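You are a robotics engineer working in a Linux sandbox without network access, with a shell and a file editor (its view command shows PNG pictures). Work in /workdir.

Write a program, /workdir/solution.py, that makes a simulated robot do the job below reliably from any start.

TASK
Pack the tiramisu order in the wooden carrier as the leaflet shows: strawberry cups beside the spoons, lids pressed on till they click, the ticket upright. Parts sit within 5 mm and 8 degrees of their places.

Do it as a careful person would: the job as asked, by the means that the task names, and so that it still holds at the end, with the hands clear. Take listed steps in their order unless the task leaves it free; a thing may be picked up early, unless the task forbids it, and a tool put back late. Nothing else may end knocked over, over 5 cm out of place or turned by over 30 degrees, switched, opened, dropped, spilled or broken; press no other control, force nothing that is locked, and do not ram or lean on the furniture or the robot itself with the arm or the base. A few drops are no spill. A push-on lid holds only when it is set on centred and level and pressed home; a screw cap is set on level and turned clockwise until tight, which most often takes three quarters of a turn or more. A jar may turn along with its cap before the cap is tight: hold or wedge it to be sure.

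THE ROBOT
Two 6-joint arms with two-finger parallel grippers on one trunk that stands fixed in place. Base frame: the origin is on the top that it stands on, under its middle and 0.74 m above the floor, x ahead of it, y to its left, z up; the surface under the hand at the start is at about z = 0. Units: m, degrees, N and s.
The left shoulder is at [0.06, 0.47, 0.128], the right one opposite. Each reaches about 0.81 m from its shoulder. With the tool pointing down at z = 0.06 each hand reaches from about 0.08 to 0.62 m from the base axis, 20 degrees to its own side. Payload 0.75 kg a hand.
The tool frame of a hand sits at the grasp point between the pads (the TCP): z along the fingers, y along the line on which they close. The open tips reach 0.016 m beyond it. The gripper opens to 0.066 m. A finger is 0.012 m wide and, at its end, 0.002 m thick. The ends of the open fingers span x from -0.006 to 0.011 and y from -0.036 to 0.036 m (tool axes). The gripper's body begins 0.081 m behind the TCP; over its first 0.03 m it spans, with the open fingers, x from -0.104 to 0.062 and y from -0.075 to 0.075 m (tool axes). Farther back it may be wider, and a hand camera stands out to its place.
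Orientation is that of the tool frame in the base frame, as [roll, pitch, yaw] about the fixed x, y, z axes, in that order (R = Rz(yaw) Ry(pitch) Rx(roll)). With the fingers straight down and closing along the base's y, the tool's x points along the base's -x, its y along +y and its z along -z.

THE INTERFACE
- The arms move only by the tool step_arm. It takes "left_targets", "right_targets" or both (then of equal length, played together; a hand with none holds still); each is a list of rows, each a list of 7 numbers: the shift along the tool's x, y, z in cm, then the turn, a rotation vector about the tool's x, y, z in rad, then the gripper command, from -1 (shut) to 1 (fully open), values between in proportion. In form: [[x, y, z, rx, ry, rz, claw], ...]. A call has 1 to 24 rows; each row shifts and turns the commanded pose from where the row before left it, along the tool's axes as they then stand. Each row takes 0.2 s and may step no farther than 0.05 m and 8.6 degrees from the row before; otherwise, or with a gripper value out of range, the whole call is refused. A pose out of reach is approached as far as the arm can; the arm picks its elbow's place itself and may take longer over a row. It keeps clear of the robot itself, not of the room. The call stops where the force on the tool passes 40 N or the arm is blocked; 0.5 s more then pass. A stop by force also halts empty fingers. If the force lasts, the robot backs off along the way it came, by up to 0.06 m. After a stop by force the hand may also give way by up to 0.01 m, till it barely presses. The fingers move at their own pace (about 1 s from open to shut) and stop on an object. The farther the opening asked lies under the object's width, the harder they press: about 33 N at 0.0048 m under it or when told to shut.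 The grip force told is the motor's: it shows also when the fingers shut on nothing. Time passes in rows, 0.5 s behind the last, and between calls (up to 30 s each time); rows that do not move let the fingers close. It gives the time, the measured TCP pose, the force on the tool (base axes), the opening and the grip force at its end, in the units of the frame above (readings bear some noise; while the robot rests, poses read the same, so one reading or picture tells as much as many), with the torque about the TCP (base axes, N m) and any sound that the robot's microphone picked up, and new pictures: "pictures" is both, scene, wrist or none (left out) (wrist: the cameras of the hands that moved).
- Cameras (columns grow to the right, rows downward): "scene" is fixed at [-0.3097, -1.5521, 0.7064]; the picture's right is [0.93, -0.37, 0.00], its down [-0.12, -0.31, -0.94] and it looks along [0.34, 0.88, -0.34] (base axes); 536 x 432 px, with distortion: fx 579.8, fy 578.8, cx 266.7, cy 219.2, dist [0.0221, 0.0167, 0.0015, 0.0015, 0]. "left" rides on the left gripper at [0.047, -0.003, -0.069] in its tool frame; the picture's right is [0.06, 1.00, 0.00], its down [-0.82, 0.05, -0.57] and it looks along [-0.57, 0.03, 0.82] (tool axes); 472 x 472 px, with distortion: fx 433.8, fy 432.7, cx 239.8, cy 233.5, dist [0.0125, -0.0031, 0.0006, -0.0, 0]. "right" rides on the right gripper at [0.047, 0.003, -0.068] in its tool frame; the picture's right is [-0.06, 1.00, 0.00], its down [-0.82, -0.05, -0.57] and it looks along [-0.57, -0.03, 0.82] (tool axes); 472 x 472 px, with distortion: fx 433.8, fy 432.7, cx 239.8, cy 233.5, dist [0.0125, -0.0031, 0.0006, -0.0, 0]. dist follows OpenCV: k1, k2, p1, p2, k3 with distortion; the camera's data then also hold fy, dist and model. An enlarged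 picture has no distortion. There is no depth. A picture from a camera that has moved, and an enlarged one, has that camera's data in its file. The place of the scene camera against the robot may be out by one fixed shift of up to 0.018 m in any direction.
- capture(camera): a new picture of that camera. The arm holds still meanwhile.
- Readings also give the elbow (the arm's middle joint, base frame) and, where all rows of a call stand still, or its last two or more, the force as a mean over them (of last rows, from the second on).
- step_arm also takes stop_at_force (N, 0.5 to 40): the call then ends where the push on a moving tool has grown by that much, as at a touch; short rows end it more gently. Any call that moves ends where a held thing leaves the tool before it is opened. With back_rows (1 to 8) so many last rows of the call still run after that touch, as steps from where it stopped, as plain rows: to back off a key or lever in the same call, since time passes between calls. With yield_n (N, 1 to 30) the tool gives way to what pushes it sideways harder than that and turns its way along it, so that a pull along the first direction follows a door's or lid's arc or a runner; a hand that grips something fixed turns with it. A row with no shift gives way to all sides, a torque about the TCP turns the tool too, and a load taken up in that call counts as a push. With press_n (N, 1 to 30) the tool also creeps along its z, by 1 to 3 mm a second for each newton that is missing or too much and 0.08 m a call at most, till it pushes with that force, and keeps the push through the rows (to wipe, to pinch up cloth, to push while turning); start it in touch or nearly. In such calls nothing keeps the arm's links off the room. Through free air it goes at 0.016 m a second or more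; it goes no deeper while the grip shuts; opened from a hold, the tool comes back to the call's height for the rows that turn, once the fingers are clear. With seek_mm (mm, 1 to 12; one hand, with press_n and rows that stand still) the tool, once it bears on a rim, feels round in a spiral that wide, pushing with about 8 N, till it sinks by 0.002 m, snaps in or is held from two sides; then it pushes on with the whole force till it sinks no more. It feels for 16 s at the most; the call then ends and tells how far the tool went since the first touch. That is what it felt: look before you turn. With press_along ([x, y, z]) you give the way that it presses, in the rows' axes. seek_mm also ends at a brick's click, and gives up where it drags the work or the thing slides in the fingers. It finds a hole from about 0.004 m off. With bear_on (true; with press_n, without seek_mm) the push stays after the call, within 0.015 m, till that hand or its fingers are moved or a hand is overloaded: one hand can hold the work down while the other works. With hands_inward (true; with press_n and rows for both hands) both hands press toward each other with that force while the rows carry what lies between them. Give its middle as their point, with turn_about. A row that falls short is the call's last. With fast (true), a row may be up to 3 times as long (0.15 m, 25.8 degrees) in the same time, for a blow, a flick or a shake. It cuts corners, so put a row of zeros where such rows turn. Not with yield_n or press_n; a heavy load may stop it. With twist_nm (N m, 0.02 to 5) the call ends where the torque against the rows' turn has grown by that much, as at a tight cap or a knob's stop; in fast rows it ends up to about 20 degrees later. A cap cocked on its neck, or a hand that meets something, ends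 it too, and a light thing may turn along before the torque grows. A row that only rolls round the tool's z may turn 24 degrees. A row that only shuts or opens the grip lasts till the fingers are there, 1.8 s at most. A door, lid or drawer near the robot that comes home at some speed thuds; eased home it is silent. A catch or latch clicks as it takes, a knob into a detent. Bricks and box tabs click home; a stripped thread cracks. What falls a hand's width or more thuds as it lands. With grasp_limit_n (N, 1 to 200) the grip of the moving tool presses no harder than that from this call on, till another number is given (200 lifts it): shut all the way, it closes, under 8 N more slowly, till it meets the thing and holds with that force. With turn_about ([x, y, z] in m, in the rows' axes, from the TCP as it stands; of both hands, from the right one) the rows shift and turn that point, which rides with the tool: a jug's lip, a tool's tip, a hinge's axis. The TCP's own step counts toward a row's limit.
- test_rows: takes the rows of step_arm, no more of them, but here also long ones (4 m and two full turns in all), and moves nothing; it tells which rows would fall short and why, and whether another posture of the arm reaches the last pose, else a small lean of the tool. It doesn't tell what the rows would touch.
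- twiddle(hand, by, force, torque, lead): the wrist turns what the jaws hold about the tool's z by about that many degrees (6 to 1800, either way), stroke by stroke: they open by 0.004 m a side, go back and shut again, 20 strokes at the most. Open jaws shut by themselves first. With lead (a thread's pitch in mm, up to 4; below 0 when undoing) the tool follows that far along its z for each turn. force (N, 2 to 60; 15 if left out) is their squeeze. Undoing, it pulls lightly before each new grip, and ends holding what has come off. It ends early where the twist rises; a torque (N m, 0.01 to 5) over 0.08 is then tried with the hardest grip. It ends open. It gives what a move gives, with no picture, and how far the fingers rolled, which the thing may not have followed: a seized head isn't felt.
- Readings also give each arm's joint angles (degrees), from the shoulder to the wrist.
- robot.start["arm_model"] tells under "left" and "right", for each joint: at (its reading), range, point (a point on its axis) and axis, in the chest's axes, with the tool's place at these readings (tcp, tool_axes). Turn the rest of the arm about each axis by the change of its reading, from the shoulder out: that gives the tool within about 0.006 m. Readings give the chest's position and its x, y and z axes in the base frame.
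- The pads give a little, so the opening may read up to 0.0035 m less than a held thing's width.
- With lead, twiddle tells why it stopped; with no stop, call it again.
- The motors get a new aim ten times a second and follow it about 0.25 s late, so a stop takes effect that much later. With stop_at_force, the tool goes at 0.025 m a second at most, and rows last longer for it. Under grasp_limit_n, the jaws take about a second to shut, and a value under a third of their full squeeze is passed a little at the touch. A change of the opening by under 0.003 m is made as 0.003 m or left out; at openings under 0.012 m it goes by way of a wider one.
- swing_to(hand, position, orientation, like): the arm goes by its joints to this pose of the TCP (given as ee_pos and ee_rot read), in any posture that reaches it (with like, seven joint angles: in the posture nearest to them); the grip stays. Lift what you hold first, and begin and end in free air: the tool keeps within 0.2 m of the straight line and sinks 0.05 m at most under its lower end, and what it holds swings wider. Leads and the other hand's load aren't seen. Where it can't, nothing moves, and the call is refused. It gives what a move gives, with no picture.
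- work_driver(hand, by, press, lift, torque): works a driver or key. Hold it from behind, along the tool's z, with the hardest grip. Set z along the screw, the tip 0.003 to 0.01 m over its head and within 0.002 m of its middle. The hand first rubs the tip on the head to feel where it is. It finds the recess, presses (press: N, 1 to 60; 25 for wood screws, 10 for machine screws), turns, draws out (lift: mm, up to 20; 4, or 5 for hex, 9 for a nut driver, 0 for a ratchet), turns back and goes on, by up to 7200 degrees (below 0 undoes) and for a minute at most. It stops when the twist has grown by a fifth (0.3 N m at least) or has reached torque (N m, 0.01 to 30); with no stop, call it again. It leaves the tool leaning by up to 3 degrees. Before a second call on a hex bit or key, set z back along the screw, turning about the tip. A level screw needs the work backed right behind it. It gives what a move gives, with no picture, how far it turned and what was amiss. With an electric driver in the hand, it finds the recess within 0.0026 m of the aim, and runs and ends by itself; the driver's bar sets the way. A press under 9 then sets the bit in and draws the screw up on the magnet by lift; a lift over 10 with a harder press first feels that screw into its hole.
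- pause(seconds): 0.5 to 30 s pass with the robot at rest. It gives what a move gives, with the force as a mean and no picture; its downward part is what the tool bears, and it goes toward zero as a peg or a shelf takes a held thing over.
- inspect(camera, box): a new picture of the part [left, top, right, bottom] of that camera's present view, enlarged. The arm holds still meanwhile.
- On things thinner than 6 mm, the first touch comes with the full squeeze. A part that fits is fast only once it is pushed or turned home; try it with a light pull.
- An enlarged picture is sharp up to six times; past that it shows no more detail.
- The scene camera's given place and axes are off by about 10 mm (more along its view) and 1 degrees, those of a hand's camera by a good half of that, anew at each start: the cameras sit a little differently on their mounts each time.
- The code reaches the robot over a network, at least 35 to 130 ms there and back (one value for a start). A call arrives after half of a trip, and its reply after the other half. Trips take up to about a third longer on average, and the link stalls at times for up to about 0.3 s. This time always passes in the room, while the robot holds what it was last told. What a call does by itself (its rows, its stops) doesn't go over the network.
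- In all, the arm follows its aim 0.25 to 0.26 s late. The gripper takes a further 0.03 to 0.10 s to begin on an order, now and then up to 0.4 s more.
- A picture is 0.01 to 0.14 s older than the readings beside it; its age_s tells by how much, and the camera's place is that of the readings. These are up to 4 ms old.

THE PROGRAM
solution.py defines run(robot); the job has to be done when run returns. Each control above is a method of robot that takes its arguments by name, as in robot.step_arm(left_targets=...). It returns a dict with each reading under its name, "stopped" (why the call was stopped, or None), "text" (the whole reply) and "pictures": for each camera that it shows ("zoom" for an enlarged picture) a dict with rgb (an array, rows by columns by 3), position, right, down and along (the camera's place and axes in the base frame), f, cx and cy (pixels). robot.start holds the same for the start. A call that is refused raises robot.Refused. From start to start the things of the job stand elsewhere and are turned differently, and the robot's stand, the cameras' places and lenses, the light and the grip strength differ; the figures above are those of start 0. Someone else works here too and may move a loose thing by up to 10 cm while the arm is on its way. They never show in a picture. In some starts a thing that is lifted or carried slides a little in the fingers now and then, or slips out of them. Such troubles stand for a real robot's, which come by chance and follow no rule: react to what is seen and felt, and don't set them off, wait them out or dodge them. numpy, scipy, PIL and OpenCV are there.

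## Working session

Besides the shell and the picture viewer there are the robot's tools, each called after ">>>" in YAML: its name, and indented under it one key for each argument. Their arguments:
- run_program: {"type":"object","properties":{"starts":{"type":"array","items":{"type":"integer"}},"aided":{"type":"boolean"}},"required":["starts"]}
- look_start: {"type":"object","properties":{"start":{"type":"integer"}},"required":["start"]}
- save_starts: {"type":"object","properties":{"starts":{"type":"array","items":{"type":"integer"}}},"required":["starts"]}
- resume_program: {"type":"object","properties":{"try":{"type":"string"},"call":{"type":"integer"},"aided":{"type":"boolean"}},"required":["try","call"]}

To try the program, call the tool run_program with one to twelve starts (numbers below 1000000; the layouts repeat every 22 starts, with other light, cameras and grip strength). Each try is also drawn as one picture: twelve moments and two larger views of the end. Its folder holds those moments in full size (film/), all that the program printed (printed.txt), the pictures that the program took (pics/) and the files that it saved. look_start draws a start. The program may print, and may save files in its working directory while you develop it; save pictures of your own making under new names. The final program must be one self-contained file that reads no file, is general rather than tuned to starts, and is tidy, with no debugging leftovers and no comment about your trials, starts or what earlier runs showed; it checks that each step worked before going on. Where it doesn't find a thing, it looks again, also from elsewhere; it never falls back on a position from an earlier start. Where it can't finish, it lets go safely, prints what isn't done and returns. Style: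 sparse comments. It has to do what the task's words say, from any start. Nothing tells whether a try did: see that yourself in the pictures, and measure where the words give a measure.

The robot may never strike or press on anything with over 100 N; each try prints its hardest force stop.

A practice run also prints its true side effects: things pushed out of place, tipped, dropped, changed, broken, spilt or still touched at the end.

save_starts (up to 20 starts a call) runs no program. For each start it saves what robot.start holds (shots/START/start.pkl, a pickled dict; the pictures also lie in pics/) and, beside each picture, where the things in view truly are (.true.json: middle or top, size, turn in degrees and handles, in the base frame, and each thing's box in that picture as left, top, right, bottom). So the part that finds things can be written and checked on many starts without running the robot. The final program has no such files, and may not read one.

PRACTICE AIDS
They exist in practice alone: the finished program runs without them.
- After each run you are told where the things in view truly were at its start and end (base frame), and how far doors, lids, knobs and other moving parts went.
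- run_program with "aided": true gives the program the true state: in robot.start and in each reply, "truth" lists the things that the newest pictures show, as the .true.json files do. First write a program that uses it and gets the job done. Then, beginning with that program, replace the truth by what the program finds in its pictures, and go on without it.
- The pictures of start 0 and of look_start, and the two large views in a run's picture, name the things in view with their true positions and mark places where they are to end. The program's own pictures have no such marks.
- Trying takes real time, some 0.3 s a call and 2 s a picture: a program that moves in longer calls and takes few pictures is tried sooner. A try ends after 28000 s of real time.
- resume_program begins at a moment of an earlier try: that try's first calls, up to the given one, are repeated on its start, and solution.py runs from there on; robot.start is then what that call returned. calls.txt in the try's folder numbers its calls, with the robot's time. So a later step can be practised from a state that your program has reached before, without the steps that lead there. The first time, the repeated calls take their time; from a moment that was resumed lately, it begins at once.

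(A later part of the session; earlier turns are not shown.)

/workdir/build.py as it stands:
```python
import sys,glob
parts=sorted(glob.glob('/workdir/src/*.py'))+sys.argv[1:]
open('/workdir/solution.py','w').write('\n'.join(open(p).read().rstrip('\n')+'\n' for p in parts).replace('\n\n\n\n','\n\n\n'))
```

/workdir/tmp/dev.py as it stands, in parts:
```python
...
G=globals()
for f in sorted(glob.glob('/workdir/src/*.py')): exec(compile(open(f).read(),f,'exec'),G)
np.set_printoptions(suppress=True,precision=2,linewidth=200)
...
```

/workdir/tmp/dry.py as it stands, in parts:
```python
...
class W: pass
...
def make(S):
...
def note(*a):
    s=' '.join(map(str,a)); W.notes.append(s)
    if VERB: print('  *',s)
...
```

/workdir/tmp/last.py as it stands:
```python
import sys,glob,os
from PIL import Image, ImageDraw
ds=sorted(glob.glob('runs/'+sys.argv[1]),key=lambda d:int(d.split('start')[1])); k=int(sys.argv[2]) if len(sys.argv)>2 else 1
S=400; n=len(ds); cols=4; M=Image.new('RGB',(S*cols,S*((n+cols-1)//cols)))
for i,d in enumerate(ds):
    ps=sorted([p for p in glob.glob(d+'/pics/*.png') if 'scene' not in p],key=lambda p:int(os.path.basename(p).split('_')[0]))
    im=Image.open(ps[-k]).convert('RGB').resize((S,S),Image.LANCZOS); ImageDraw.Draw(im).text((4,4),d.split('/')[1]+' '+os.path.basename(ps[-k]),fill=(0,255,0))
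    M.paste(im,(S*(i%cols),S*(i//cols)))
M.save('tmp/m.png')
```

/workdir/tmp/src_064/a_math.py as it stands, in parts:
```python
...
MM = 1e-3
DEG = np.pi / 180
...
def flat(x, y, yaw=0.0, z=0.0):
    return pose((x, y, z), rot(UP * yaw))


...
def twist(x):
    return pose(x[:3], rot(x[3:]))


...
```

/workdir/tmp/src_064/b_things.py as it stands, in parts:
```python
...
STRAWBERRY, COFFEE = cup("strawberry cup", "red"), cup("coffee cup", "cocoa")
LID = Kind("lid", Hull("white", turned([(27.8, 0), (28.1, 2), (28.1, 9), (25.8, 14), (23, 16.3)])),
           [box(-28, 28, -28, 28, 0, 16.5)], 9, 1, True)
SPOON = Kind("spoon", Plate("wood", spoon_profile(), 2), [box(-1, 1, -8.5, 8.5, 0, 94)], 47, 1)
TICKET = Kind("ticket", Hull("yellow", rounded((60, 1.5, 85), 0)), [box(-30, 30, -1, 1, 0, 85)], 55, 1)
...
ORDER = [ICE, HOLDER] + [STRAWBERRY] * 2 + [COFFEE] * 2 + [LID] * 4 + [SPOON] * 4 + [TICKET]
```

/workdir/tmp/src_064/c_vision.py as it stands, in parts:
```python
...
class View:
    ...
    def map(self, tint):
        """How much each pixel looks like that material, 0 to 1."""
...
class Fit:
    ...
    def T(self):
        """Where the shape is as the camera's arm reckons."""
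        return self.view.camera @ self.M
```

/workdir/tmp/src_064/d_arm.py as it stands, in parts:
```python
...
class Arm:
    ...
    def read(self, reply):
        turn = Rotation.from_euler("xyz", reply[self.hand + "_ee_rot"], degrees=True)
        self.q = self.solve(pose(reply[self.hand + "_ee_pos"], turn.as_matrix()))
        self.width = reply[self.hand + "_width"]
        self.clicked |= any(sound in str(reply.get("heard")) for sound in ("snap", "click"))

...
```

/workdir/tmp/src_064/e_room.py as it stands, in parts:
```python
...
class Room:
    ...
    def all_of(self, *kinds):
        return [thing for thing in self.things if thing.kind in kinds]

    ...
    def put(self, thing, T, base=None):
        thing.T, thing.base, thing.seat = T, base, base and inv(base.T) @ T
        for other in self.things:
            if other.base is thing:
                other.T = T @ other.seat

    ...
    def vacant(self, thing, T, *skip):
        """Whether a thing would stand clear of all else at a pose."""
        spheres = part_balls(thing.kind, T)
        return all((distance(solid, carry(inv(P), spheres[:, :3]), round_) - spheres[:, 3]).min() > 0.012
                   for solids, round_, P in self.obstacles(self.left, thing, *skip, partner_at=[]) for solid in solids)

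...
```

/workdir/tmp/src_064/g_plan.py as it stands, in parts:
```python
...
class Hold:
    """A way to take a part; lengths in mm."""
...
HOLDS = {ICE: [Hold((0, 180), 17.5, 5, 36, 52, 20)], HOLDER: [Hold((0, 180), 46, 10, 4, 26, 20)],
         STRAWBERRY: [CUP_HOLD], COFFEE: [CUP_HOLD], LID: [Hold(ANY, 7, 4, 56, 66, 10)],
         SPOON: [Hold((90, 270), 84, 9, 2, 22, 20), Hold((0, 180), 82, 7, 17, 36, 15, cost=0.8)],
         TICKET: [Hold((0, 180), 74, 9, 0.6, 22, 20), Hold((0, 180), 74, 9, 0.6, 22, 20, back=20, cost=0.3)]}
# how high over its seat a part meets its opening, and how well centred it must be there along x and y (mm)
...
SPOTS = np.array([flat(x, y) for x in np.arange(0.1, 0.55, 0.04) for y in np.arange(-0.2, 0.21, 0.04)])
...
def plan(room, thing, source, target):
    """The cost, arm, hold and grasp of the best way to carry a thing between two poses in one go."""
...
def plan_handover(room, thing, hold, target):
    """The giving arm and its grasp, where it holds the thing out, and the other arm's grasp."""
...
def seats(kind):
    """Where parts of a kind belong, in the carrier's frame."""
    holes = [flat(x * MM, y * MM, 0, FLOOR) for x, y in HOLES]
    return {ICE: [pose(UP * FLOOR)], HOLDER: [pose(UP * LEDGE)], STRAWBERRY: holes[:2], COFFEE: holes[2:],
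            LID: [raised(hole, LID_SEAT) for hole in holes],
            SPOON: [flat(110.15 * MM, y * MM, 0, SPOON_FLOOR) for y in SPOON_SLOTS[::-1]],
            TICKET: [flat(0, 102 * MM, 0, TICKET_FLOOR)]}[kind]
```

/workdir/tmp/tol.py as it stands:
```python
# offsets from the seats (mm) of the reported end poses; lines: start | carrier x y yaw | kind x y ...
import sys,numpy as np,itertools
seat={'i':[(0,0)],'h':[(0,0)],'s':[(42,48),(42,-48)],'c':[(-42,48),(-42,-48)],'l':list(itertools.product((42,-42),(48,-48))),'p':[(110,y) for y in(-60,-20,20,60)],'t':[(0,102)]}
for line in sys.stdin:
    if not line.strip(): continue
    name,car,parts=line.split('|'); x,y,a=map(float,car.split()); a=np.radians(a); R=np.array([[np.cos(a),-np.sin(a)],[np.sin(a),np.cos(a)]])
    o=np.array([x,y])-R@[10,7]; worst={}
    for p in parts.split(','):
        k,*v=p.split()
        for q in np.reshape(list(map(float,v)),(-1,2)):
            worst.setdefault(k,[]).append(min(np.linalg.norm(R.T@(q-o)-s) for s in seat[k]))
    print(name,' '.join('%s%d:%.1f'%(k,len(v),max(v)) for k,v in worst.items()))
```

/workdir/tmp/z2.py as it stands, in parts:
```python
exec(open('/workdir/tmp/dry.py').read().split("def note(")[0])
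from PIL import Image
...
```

View /workdir/tmp/m.png

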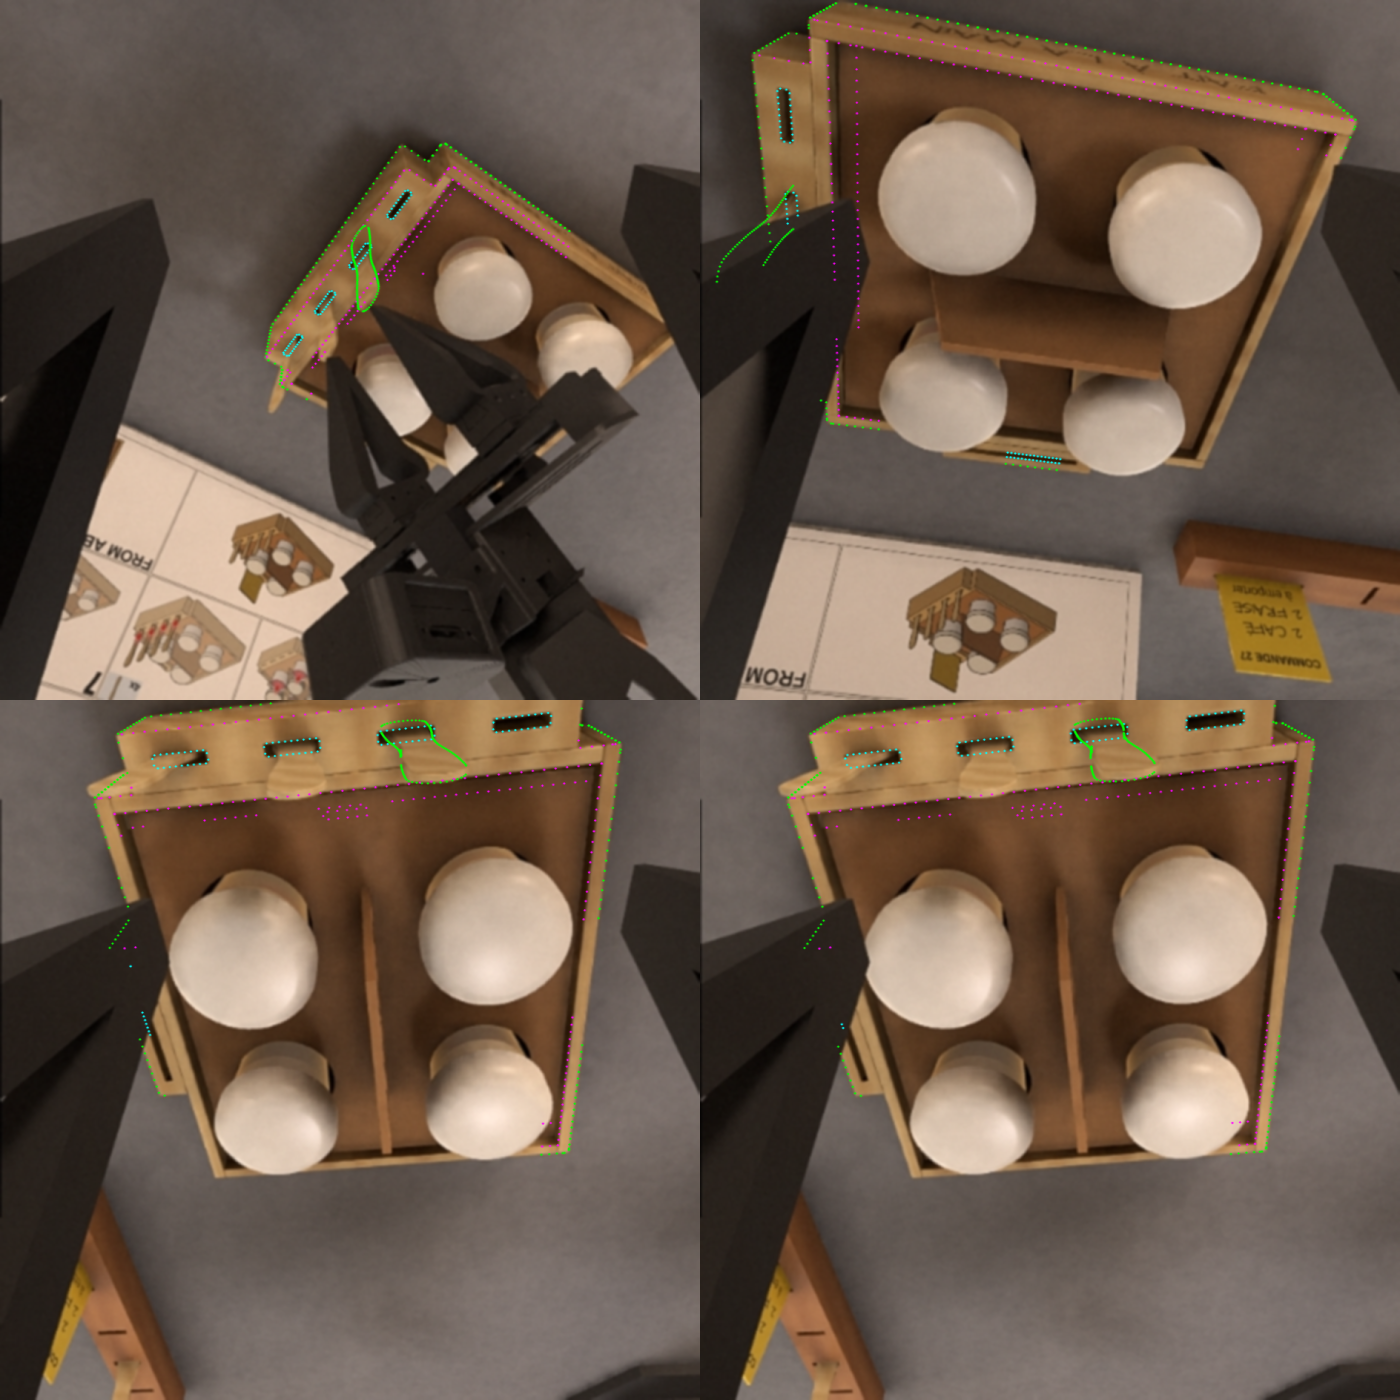

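```bash
cd /workdir && cat > tmp/z3.py <<'E'
# planning only, with the packed parts as far off as they may sit
exec(open('/workdir/tmp/dry.py').read().split("def note(")[0])
def one(S):
    R=make(S); rng=W.rng; out=[]
    for a in R.arms: a.errors[:6]=rng.normal(size=6)*1.5*DEG
    for kind in dict.fromkeys(ORDER):
        for i,seat in enumerate(seats(kind)):
            things=[t for t in R.all_of(kind) if t.base is not R.carrier]; t=things[0]; tg=R.carrier.T@seat
            if kind in (LID,SPOON,TICKET,COFFEE):
                ps=[plan(R,t,t.T,tg) for t in things]; k=int(np.argmin([p[0] for p in ps])); t=things[k]
                if not ps[k][1]:
                    if kind is TICKET:
                        try: plan_handover(R,t,HOLDS[TICKET][1],tg); ok='hand'
                        except Trouble: ok='NONE'
                    else:
                        st=R.carrier.T@seats(SPOON) if kind is SPOON else SPOTS[::7]
                        st=[T for T in st if R.vacant(t,T,*[R.carrier]*(kind is SPOON))]
                        ok='via' if any(plan(R,t,t.T,T)[0]+plan(R,t,T,tg)[0]<np.inf for T in st) else 'NONE'
                    out.append('%s%d:%s'%(kind.name[:3],i,ok))
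                elif kind is SPOON: out.append('h%d'%HOLDS[SPOON].index(ps[k][2]))
            if kind is SPOON: off=twist(np.r_[0,0,0,rng.choice([4.5,3.5,-3])*DEG,rng.choice([-2,2])*DEG,0])
            elif kind.round: an=rng.uniform(0,6.3); off=flat(2.5*MM*np.cos(an),2.5*MM*np.sin(an))
            else: off=np.eye(4)
            R.put(t,tg@off,R.carrier)
    return '%d(%d) %s'%(S,S%22,' '.join(out))
import multiprocessing as mp
a,b=map(int,sys.argv[1].split('-'))
with mp.Pool(os.cpu_count()) as p: print(' | '.join(p.imap(one,range(a,b))))
E
nproc; time timeout 200 python3 tmp/z3.py 0-44
grep -n "cost=0.8" src/*.py
python3 - <<'E'
import glob
for p in glob.glob('/workdir/src/*.py'):
    s=open(p).read()
    old="""Hold((0, 180), 82, 7, 17, 36, 15, cost=0.8)],
"""
    if old in s:
        s=s.replace(old,"""Hold((0, 180), 82, 7, 17, 36, 15, cost=0.8),
                 Hold((0, 180), 82, 7, 17, 27, 15, cost=1.25)],  # opened less, beside a leaning spoon
""")
        open(p,'w').write(s); print('patched',p)
E
time timeout 250 python3 tmp/z3.py 0-44; python3 tmp/z2.py | sed 's/.*gaps//'
```

```text
2
0(0) h0 h0 h0 h0 | 1(1) h0 h0 h0 h0 | 2(2) h0 h0 h0 h0 | 3(3) h1 spo1:via spo2:via h1 | 4(4) h0 h0 h0 h0 | 5(5) h0 h0 h0 h0 | 6(6) h0 h0 h0 h0 | 7(7) h0 h0 h0 h0 | 8(8) h0 h0 h0 h0 | 9(9) h0 h0 h0 h0 | 10(10) h1 spo1:via spo2:via spo3:NONE | 11(11) h0 h0 h0 h0 | 12(12) h0 h0 h0 h0 | 13(13) h1 spo1:via spo2:via spo3:NONE | 14(14) h0 h0 h0 h0 | 15(15) h0 h0 h0 h0 | 16(16) h0 h0 h0 h0 | 17(17) spo0:via spo1:via spo2:via h1 | 18(18) h1 h1 spo2:via h1 | 19(19) h0 h0 h0 h0 | 20(20) h1 h1 spo2:via h1 | 21(21) h0 h0 h0 h0 | 22(0) h0 h0 h0 h0 | 23(1) h0 h0 h0 h0 | 24(2) h0 h0 h0 h0 | 25(3) h1 spo1:via h1 h1 | 26(4) h0 h0 h0 h0 | 27(5) h0 h0 h0 spo3:NONE | 28(6) h0 h0 h0 h0 | 29(7) h0 h0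 h0 h0 | 30(8) h0 h0 h0 h0 | 31(9) h0 h0 h0 h0 | 32(10) h1 spo1:via spo2:via h1 | 33(11) h0 h0 h0 h0 | 34(12) h0 h0 h0 h0 | 35(13) h1 h0 h0 h0 | 36(14) h0 h0 h0 h0 | 37(15) h0 h0 h0 h0 | 38(16) h0 h0 h0 h0 | 39(17) spo0:via spo1:via spo2:via spo3:NONE | 40(18) h0 h0 h0 h0 | 41(19) h0 h0 h0 h0 | 42(20) h0 h0 h0 h0 | 43(21) h0 h0 h0 h0
src/g_plan.py:25:         SPOON: [Hold((90, 270), 84, 9, 2, 22, 20), Hold((0, 180), 82, 7, 17, 36, 15, cost=0.8)],
patched /workdir/src/g_plan.py
0(0) h0 h0 h0 h0 | 1(1) h0 h0 h0 h0 | 2(2) h0 h0 h0 h0 | 3(3) h1 h2 h2 h2 | 4(4) h0 h0 h0 h0 | 5(5) h0 h0 h0 h0 | 6(6) h0 h0 h0 h0 | 7(7) h0 h0 h0 h0 | 8(8) h0 h0 h0 h0 | 9(9) h0 h0 h0 h0 | 10(10) h1 h2 h2 h2 | 11(11) h0 h0 h0 h0 | 12(12) h0 h0 h0 h0 | 13(13) h1 h2 h2 h2 | 14(14) h0 h0 h0 h0 | 15(15) h0 h0 h0 h0 | 16(16) h0 h0 h0 h0 | 17(17) spo0:via h2 h2 h1 | 18(18) h1 h1 h2 h2 | 19(19) h0 h0 h0 h0 | 20(20) h1 h1 h2 h2 | 21(21) h0 h0 h0 h0 | 22(0) h0 h0 h0 h0 | 23(1) h0 h0 h0 h0 | 24(2) h0 h0 h0 h0 | 25(3) h1 h2 h1 h1 | 26(4) h0 h0 h0 h0 | 27(5) h0 h0 h0 h2 | 28(6) h0 h0 h0 h0 | 29(7) h0 h0 h0 h0 | 30(8) h0 h0 h0 h0 | 31(9) h0 h0 h0 h0 | 32(10) h1 h2 h2 h1 | 33(11) h0 h0 h0 h0 | 34(12) h0 h0 h0 h0 | 35(13) h1 h0 h0 h0 | 36(14) h0 h0 h0 h0 | 37(15) h0 h0 h0 h0 | 38(16) h0 h0 h0 h0 | 39(17) spo0:via h2 h2 h2 | 40(18) h0 h0 h0 h0 | 41(19) h0 h0 h0 h0 | 42(20) h0 h0 h0 h0 | 43(21) h0 h0 h0 h0
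 [-0.14 -1.07  0.04 -0.05] plan 2.398134611345454
 [4.86 4.08 3.98 4.56] plan 1.7405486438950903
 [ 0.31 -0.56  0.36  0.81] plan 2.295624681550306
 [0.89 0.16 0.95 1.34] plan 2.1753506957805344
 [2.64 2.05 2.56 2.87] plan 1.9782800723572733
real	1m8.481s
user	2m10.537s
sys	0m0.162s

real	1m16.350s
user	2m27.470s
sys	0m0.188s
```

```bash
cd /workdir && python3 tmp/tol.py <<'E'
7011|377 56 79|h 382 45,c 327 14,s 436 78 343 96,p 342 166 381 158 420 150 463 142,t 284 64,l 421 -4 327 14 343 96 436 78
7012|306 120 -81|i 297 129,h 297 129,s 353 95 257 82,c 244 163,p 371 28 336 24 292 17 258 11,t 396 144,l 353 95 244 163 338 178 257 82
7013|411 -24 -94|h 405 -14,c 360 32 456 25,s 451 -59 354 -54,p 339 -120 378 -123 419 -125 459 -127,t 505 -21,l 456 25 360 32 354 -54 451 -59
7015|335 94 -117|h 335 107,c 311 166 396 122,s 358 49 274 91,p 299 0 263 18 231 35,t 426 60,l 311 166 396 122 274 91 358 49
7016|260 -26 -93|h 253 -15,c 208 29 304 25,s 203 -55 298 -58,p 187 -122 231 -124 270 -127 311 -128,t 355 -22,l 203 -55 304 25 208 29 298 -58
7017|312 84 -97|i 306 96,h 305 95,c 357 131 263 141,s 252 60 348 48,p 355 -22 315 -17 276 -12 232 -7,t 408 81,l 263 141 252 60 348 48 357 131
7018|331 49 -90|h 325 60,s 275 17 374 20,c 278 103,p 307 -52 267 -52 345 -53 387 -49,t 427 59,l 278 103 371 103 275 17 374 20
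7019|360 69 -175|i 370 77,h 369 77,c 416 35 406 129,s 324 123 333 27,p 265 9 263 45 258 85 255 126,t 378 -24,l 333 27 406 129 324 123 416 35
7020|347 70 -90|i 341 79,h 340 80,c 388 122 292 123,s 293 40 389 39,p 358 -32 322 -31 401 -29 279 -30,t 443 80,l 292 123 388 122 389 39 293 40
7021|297 -32 -88|i 289 -23,h 288 -22,s 243 -65 338 -60,c 238 17,p 235 -135 277 -132 316 -131,t 390 -18,l 238 17 335 22 338 -60 243 -65
E
cat tmp/hb.sh; tail -22 tmp/logger.py; echo 'del HOLDS[SPOON][1]' > tmp/t_edge.py; python3 build.py tmp/t_edge.py tmp/logger.py; python3 -c "import ast;ast.parse(open('solution.py').read())"; python3 tmp/last.py '065_*' 1
```

```text
7011 h1:0.2 c1:1.2 s2:1.5 p4:2.8 t1:2.2 l4:1.5
7012 i1:0.6 h1:0.6 s2:2.2 c1:0.5 p4:3.4 t1:2.4 l4:2.2
7013 h1:0.5 c2:0.5 s2:1.9 p4:2.2 t1:1.5 l4:1.9
7015 h1:1.9 c2:1.6 s2:2.6 p3:2.7 t1:1.8 l4:2.6
7016 h1:0.8 c2:1.3 s2:2.5 p4:3.4 t1:1.1 l4:2.5
7017 i1:1.3 h1:1.3 c2:2.1 s2:1.8 p4:3.0 t1:1.4 l4:2.1
7018 h1:1.4 s2:3.6 c1:2.8 p4:3.6 t1:1.0 l4:3.6
7019 i1:0.7 h1:0.4 c2:2.4 s2:2.1 p4:2.8 t1:0.8 l4:2.4
7020 i1:1.4 h1:0.0 c2:1.0 s2:2.2 p4:2.8 t1:1.0 l4:2.2
7021 i1:1.0 h1:1.7 s2:2.8 c1:2.5 p3:3.6 t1:1.7 l4:2.8
cd /workdir; python3 build.py "$@" tmp/logger.py; python3 - <<'PY'
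s=open('/workdir/solution.py').read()
s=s.replace("""print(_tb.format_exc(),flush=True); print(_tb.format_exc()[-300:],file=out)""","""print(_tb.format_exc(),flush=True); raise""")
open('/workdir/solution.py','w').write(s)
PY
        if name=='survey': _S.n=1; _S.room=a[0]; _p('carrier',a[0].carrier.T[:2,3],yaw_of(a[0].carrier.T)/DEG,[t.kind.name for t in a[0].things if t.T is None])
        if name=='check' and not a[1].seen_home: _p('UNSEEN')
        if isinstance(r,(bool,np.bool_)): _p(' ',name,'->',r)
        return r
    globals()[name]=g
for _n in ('survey','pack','pick','place','lower','check','search','put_back','recover','press_on','track','hand_over','relay','stand_up','locate_toppled'):
    if _n in globals(): _wrap(_n)
def _state(R):
    ix=lambda t: None if t is None else R.things.index(t)
    return _pk.dumps(dict(arms=[{k:v for k,v in vars(a).items() if k not in ('robot','partner','load','hold')} for a in R.arms],things=[{**{k:v for k,v in vars(t).items() if k not in ('kind','base')},'base':ix(t.base)} for t in R.things]))
_run=run
def run(robot):
    np.set_printoptions(suppress=True,precision=1,linewidth=200,floatmode='fixed')
    r=_Log(robot); out=_sys.stdout; _sys.stdout=open('out.txt','w',buffering=1); t0=_time.time()
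    import builtins
    def pr(*a): builtins.print(*a); builtins.print(*a,file=out)
    globals()['print']=lambda *a,**k: builtins.print(*a,**k) if k or _sys._getframe(1).f_code.co_name=='_p' else pr(*a)
    try: _run(r)
    except BaseException:
        print(_tb.format_exc(),flush=True); print(_tb.format_exc()[-300:],file=out)
    finally:
        _p('end, real %.0f s'%(_time.time()-t0)); _sys.stdout=out; _pk.dump(_S.log,open('log.pkl','wb')); _pk.dump(_S.fits,open('fits.pkl','wb')); _pk.dump(_S.states,open('states.pkl','wb'))
```

View /workdir/tmp/m.png

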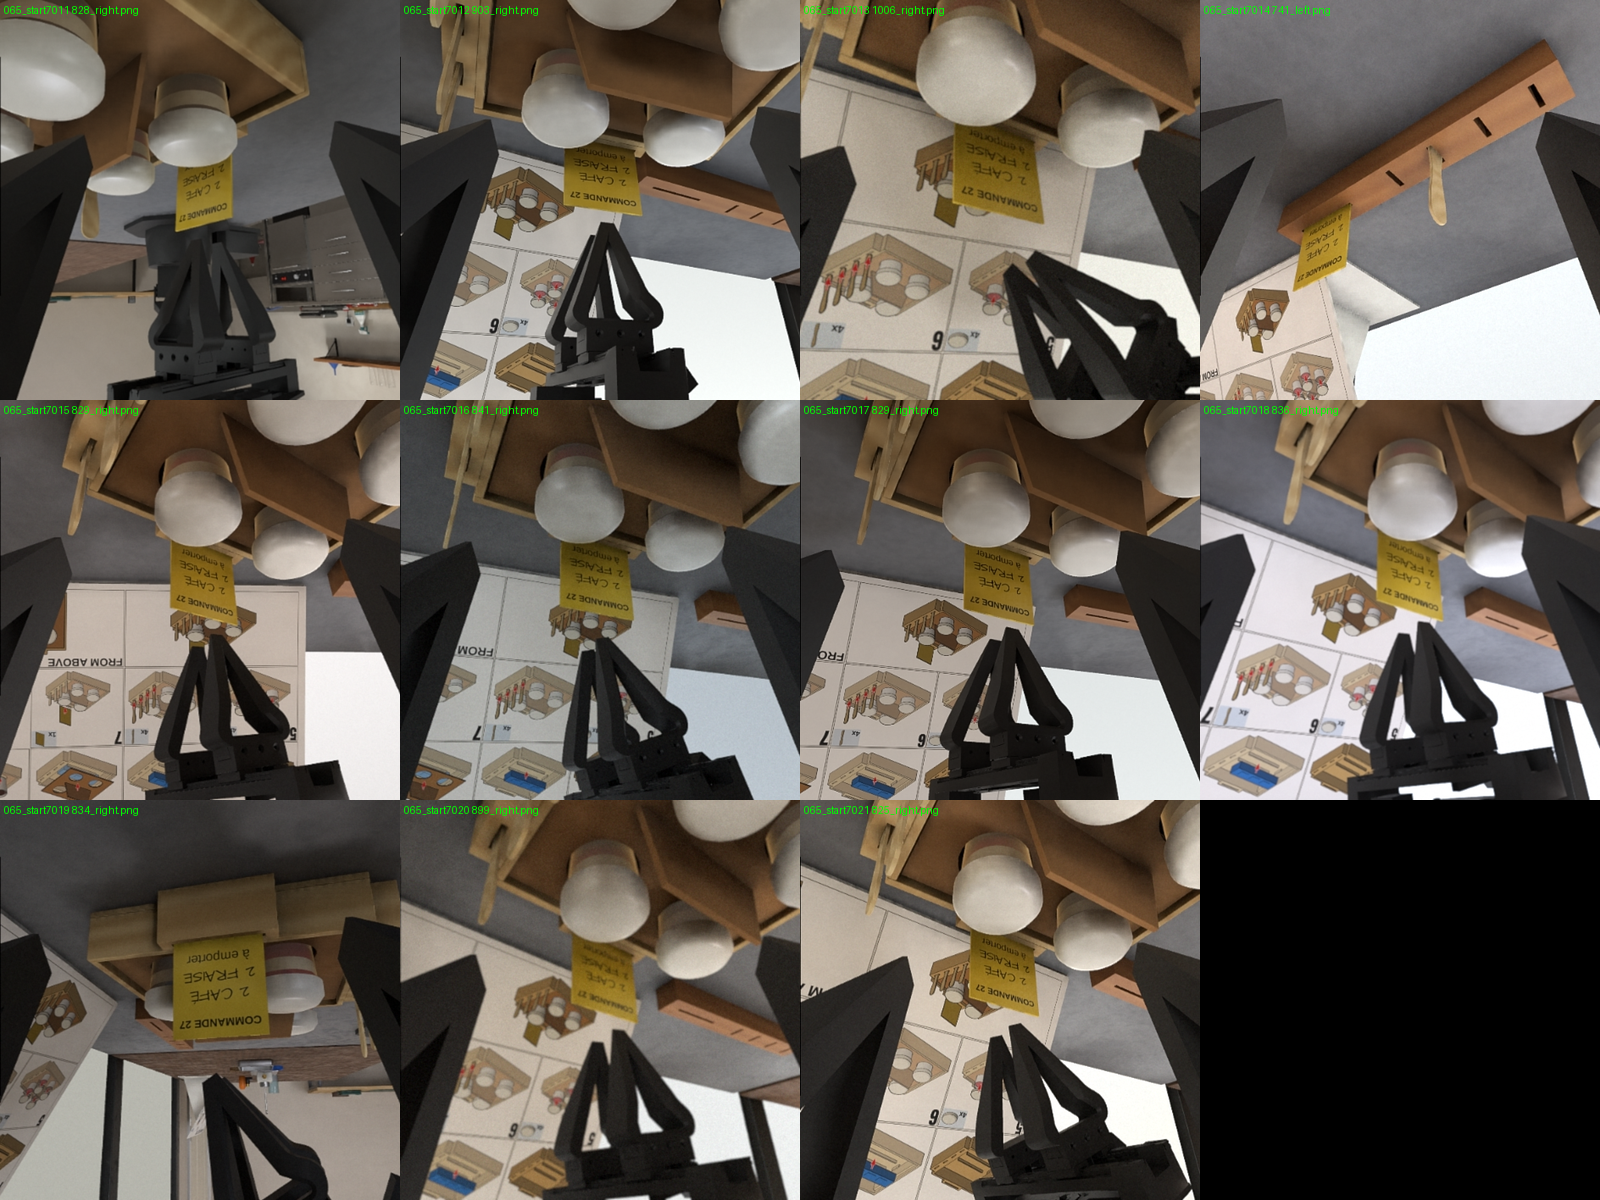

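```bash
cd /workdir && cat > tmp/t_end.py <<'E'
_run2=run
def run(robot):
    _run2(robot); raise RuntimeError('test build, deliberate')
E
python3 build.py tmp/t_edge.py tmp/logger.py tmp/t_end.py
```

```text
(no output)
```

>>> run_program:
  starts: [7014,7006,7009,7016]
  aided: true

```text
start 7014: the program crashed; ended at 1033 s after 780 calls; force stops 0; side effects: none; picture: runs/067_start7014/film.png
truly, at the start (base frame, m): wooden dessert carrier middle [0.313, -0.028, 0.02], turned -88.0 degrees; ice pack middle [0.299, 0.442, 0.012], turned -137.0 degrees; card pot holder middle [0.152, 0.224, 0.029], turned -21.0 degrees; coffee tiramisu cup middle [0.243, -0.256, 0.03], turned 180.0 degrees; strawberry tiramisu cup middle [0.093, -0.324, 0.03], turned 66.0 degrees; coffee tiramisu cup middle [0.356, -0.21, 0.03], turned 179.0 degrees; strawberry tiramisu cup middle [0.34, -0.283, 0.03], turned 15.0 degrees; wooden dessert spoon middle [0.503, 0.365, 0.053], turned -90.0 degrees; wooden dessert spoon middle [0.503, 0.325, 0.053], turned -90.0 degrees; wooden dessert spoon middle [0.497, 0.285, 0.053], turned -90.0 degrees; wooden dessert spoon middle [0.503, 0.245, 0.053], turned -90.0 degrees; order ticket middle [0.502, 0.165, 0.049], turned -90.0 degrees; domed lid middle [0.236, -0.452, 0.008], turned -157.0 degrees; domed lid middle [0.435, -0.506, 0.008], turned 39.0 degrees; domed lid middle [0.458, -0.249, 0.008], turned -89.0 degrees; domed lid middle [0.411, -0.378, 0.008], turned 59.0 degrees
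truly, at the end (base frame, m): wooden dessert carrier middle [0.313, -0.027, 0.02], turned -88.0 degrees; ice pack middle [0.306, -0.019, 0.017], turned -87.0 degrees; card pot holder middle [0.306, -0.017, 0.06], turned -88.0 degrees; coffee tiramisu cup middle [0.353, 0.028, 0.035], turned 168.0 degrees; strawberry tiramisu cup middle [0.259, -0.059, 0.035], turned 24.0 degrees; coffee tiramisu cup middle [0.256, 0.023, 0.035], turned 152.0 degrees; strawberry tiramisu cup middle [0.354, -0.057, 0.035], turned 4.0 degrees; wooden dessert spoon middle [0.252, -0.131, 0.055], turned -88.0 degrees; wooden dessert spoon middle [0.292, -0.128, 0.055], turned -88.0 degrees; order ticket middle [0.408, -0.013, 0.063], turned -87.0 degrees; domed lid middle [0.256, 0.023, 0.066], turned -106.0 degrees; domed lid middle [0.353, 0.028, 0.066], turned 88.0 degrees; domed lid middle [0.259, -0.059, 0.066], turned -71.0 degrees; domed lid middle [0.354, -0.057, 0.066], turned 77.0 degrees
Traceback (most recent call last):
  File "solution.py", line 2129, in run
    _run2(robot); raise RuntimeError('test build, deliberate')
                  ^^^^^^^^^^^^^^^^^^^^^^^^^^^^^^^^^^^^^^^^^^^^
RuntimeError: test build, deliberate

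start 7006: the program crashed; ended at 1157 s after 816 calls; force stops 0; side effects: none; picture: runs/067_start7006/film.png
truly, at the start (base frame, m): wooden dessert carrier middle [0.319, -0.011, 0.02], turned -91.0 degrees; ice pack middle [0.488, 0.473, 0.012], turned 12.0 degrees; card pot holder middle [0.251, 0.264, 0.029], turned 180.0 degrees; coffee tiramisu cup middle [0.109, -0.093, 0.03], turned -162.0 degrees; strawberry tiramisu cup middle [0.268, -0.292, 0.03], turned 105.0 degrees; coffee tiramisu cup middle [0.352, -0.233, 0.03], turned -84.0 degrees; strawberry tiramisu cup middle [0.355, -0.379, 0.03], turned -117.0 degrees; wooden dessert spoon middle [0.502, 0.365, 0.053], turned -90.0 degrees; wooden dessert spoon middle [0.502, 0.325, 0.053], turned -90.0 degrees; wooden dessert spoon middle [0.497, 0.285, 0.053], turned -90.0 degrees; wooden dessert spoon middle [0.503, 0.245, 0.053], turned -90.0 degrees; order ticket middle [0.502, 0.165, 0.049], turned -90.0 degrees; domed lid middle [0.25, -0.413, 0.008], turned -74.0 degrees; domed lid middle [0.325, -0.529, 0.008], turned 36.0 degrees; domed lid middle [0.478, -0.218, 0.008], turned -106.0 degrees; domed lid middle [0.443, -0.327, 0.008], turned 148.0 degrees
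truly, at the end (base frame, m): wooden dessert carrier middle [0.319, -0.011, 0.02], turned -91.0 degrees; ice pack middle [0.312, -0.001, 0.017], turned -91.0 degrees; card pot holder middle [0.311, 0.0, 0.06], turned 89.0 degrees; coffee tiramisu cup middle [0.263, 0.044, 0.035], turned 123.0 degrees; strawberry tiramisu cup middle [0.357, -0.044, 0.035], turned 76.0 degrees; coffee tiramisu cup middle [0.361, 0.042, 0.035], turned -101.0 degrees; strawberry tiramisu cup middle [0.264, -0.041, 0.035], turned -103.0 degrees; wooden dessert spoon middle [0.252, -0.11, 0.055], turned -91.0 degrees; wooden dessert spoon middle [0.373, -0.112, 0.055], turned -91.0 degrees; wooden dessert spoon middle [0.293, -0.11, 0.055], turned -91.0 degrees; wooden dessert spoon middle [0.333, -0.11, 0.055], turned -91.0 degrees; order ticket middle [0.415, -0.003, 0.063], turned -91.0 degrees; domed lid middle [0.357, -0.044, 0.066], turned -52.0 degrees; domed lid middle [0.264, -0.041, 0.066], turned 94.0 degrees; domed lid middle [0.361, 0.042, 0.066], turned -159.0 degrees; domed lid middle [0.263, 0.044, 0.066], turned 164.0 degrees
Traceback (most recent call last):
  File "solution.py", line 2129, in run
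    _run2(robot); raise RuntimeError('test build, deliberate')
                  ^^^^^^^^^^^^^^^^^^^^^^^^^^^^^^^^^^^^^^^^^^^^
RuntimeError: test build, deliberate

start 7009: the program crashed; ended at 343 s after 154 calls; force stops 0; side effects: none; picture: runs/067_start7009/film.png
truly, at the start (base frame, m): wooden dessert carrier middle [0.395, 0.071, 0.02], turned -74.0 degrees; ice pack middle [0.318, 0.546, 0.012], turned -143.0 degrees; card pot holder middle [0.257, 0.345, 0.029], turned 64.0 degrees; coffee tiramisu cup middle [0.155, -0.049, 0.03], turned 12.0 degrees; strawberry tiramisu cup middle [0.268, -0.137, 0.03], turned -47.0 degrees; coffee tiramisu cup middle [0.366, -0.158, 0.03], turned -10.0 degrees; strawberry tiramisu cup middle [0.298, -0.233, 0.03], turned -86.0 degrees; wooden dessert spoon middle [0.502, 0.465, 0.053], turned -90.0 degrees; wooden dessert spoon middle [0.502, 0.425, 0.053], turned -90.0 degrees; wooden dessert spoon middle [0.497, 0.385, 0.053], turned -90.0 degrees; wooden dessert spoon middle [0.502, 0.345, 0.053], turned -90.0 degrees; order ticket middle [0.501, 0.265, 0.049], turned -90.0 degrees; domed lid middle [0.13, -0.335, 0.008], turned 103.0 degrees; domed lid middle [0.326, -0.367, 0.008], turned 117.0 degrees; domed lid middle [0.463, -0.169, 0.008], turned -76.0 degrees; domed lid middle [0.488, -0.306, 0.008], turned 78.0 degrees
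truly, at the end (base frame, m): wooden dessert carrier middle [0.299, 0.086, 0.02], turned -73.0 degrees; ice pack middle [0.27, 0.546, 0.018], turned -141.0 degrees; card pot holder middle [0.257, 0.345, 0.029], turned 64.0 degrees; coffee tiramisu cup middle [0.155, -0.049, 0.03], turned 12.0 degrees; strawberry tiramisu cup middle [0.268, -0.137, 0.03], turned -47.0 degrees; coffee tiramisu cup middle [0.366, -0.158, 0.03], turned -10.0 degrees; strawberry tiramisu cup middle [0.298, -0.233, 0.03], turned -86.0 degrees; wooden dessert spoon middle [0.502, 0.465, 0.053], turned -90.0 degrees; wooden dessert spoon middle [0.502, 0.425, 0.053], turned -90.0 degrees; wooden dessert spoon middle [0.497, 0.385, 0.053], turned -90.0 degrees; wooden dessert spoon middle [0.502, 0.345, 0.053], turned -90.0 degrees; order ticket middle [0.501, 0.265, 0.049], turned -90.0 degrees; domed lid middle [0.13, -0.335, 0.008], turned 103.0 degrees; domed lid middle [0.326, -0.367, 0.008], turned 117.0 degrees; domed lid middle [0.488, -0.306, 0.008], turned 78.0 degrees; bread tray middle [0.255, -0.81, 0.015], turned -90.0 degrees
Stopped, as the ice pack isn't where it was. Not packed: ice pack, pot holder, strawberry cup, strawberry cup, coffee cup, coffee cup, lid, lid, lid, lid, spoon, spoon, spoon, spoon, ticket.
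Traceback (most recent call last):
  File "solution.py", line 2129, in run
    _run2(robot); raise RuntimeError('test build, deliberate')
                  ^^^^^^^^^^^^^^^^^^^^^^^^^^^^^^^^^^^^^^^^^^^^
RuntimeError: test build, deliberate

start 7016: the program crashed; ended at 1052 s after 771 calls; force stops 0; side effects: none; picture: runs/067_start7016/film.png
truly, at the start (base frame, m): wooden dessert carrier middle [0.26, -0.026, 0.02], turned -93.0 degrees; ice pack middle [0.262, 0.482, 0.012], turned -151.0 degrees; card pot holder middle [0.263, 0.243, 0.029], turned -116.0 degrees; coffee tiramisu cup middle [0.043, -0.136, 0.03], turned -123.0 degrees; strawberry tiramisu cup middle [0.145, -0.294, 0.03], turned -60.0 degrees; coffee tiramisu cup middle [0.312, -0.194, 0.03], turned -12.0 degrees; strawberry tiramisu cup middle [0.189, -0.201, 0.03], turned 121.0 degrees; wooden dessert spoon middle [0.453, 0.415, 0.053], turned -90.0 degrees; wooden dessert spoon middle [0.453, 0.375, 0.053], turned -90.0 degrees; wooden dessert spoon middle [0.447, 0.335, 0.053], turned -90.0 degrees; wooden dessert spoon middle [0.453, 0.295, 0.053], turned -90.0 degrees; order ticket middle [0.452, 0.215, 0.049], turned -90.0 degrees; domed lid middle [0.274, -0.341, 0.008], turned -175.0 degrees; domed lid middle [0.38, -0.454, 0.008], turned 85.0 degrees; domed lid middle [0.401, -0.243, 0.008], turned -128.0 degrees; domed lid middle [0.49, -0.372, 0.008], turned -79.0 degrees
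truly, at the end (base frame, m): wooden dessert carrier middle [0.26, -0.026, 0.02], turned -93.0 degrees; ice pack middle [0.254, -0.015, 0.017], turned 88.0 degrees; card pot holder middle [0.253, -0.015, 0.06], turned -93.0 degrees; coffee tiramisu cup middle [0.209, 0.03, 0.035], turned -141.0 degrees; strawberry tiramisu cup middle [0.202, -0.056, 0.035], turned -91.0 degrees; coffee tiramisu cup middle [0.303, 0.024, 0.035], turned -15.0 degrees; strawberry tiramisu cup middle [0.299, -0.06, 0.035], turned 74.0 degrees; wooden dessert spoon middle [0.187, -0.122, 0.055], turned -93.0 degrees; wooden dessert spoon middle [0.231, -0.124, 0.055], turned -93.0 degrees; wooden dessert spoon middle [0.27, -0.126, 0.055], turned -93.0 degrees; wooden dessert spoon middle [0.31, -0.128, 0.055], turned -93.0 degrees; order ticket middle [0.355, -0.019, 0.063], turned -92.0 degrees; domed lid middle [0.299, -0.06, 0.066], turned -179.0 degrees; domed lid middle [0.303, 0.024, 0.066], turned 126.0 degrees; domed lid middle [0.209, 0.03, 0.066], turned -20.0 degrees; domed lid middle [0.202, -0.056, 0.066], turned -53.0 degrees
Traceback (most recent call last):
  File "solution.py", line 2129, in run
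    _run2(robot); raise RuntimeError('test build, deliberate')
                  ^^^^^^^^^^^^^^^^^^^^^^^^^^^^^^^^^^^^^^^^^^^^
RuntimeError: test build, deliberate
```

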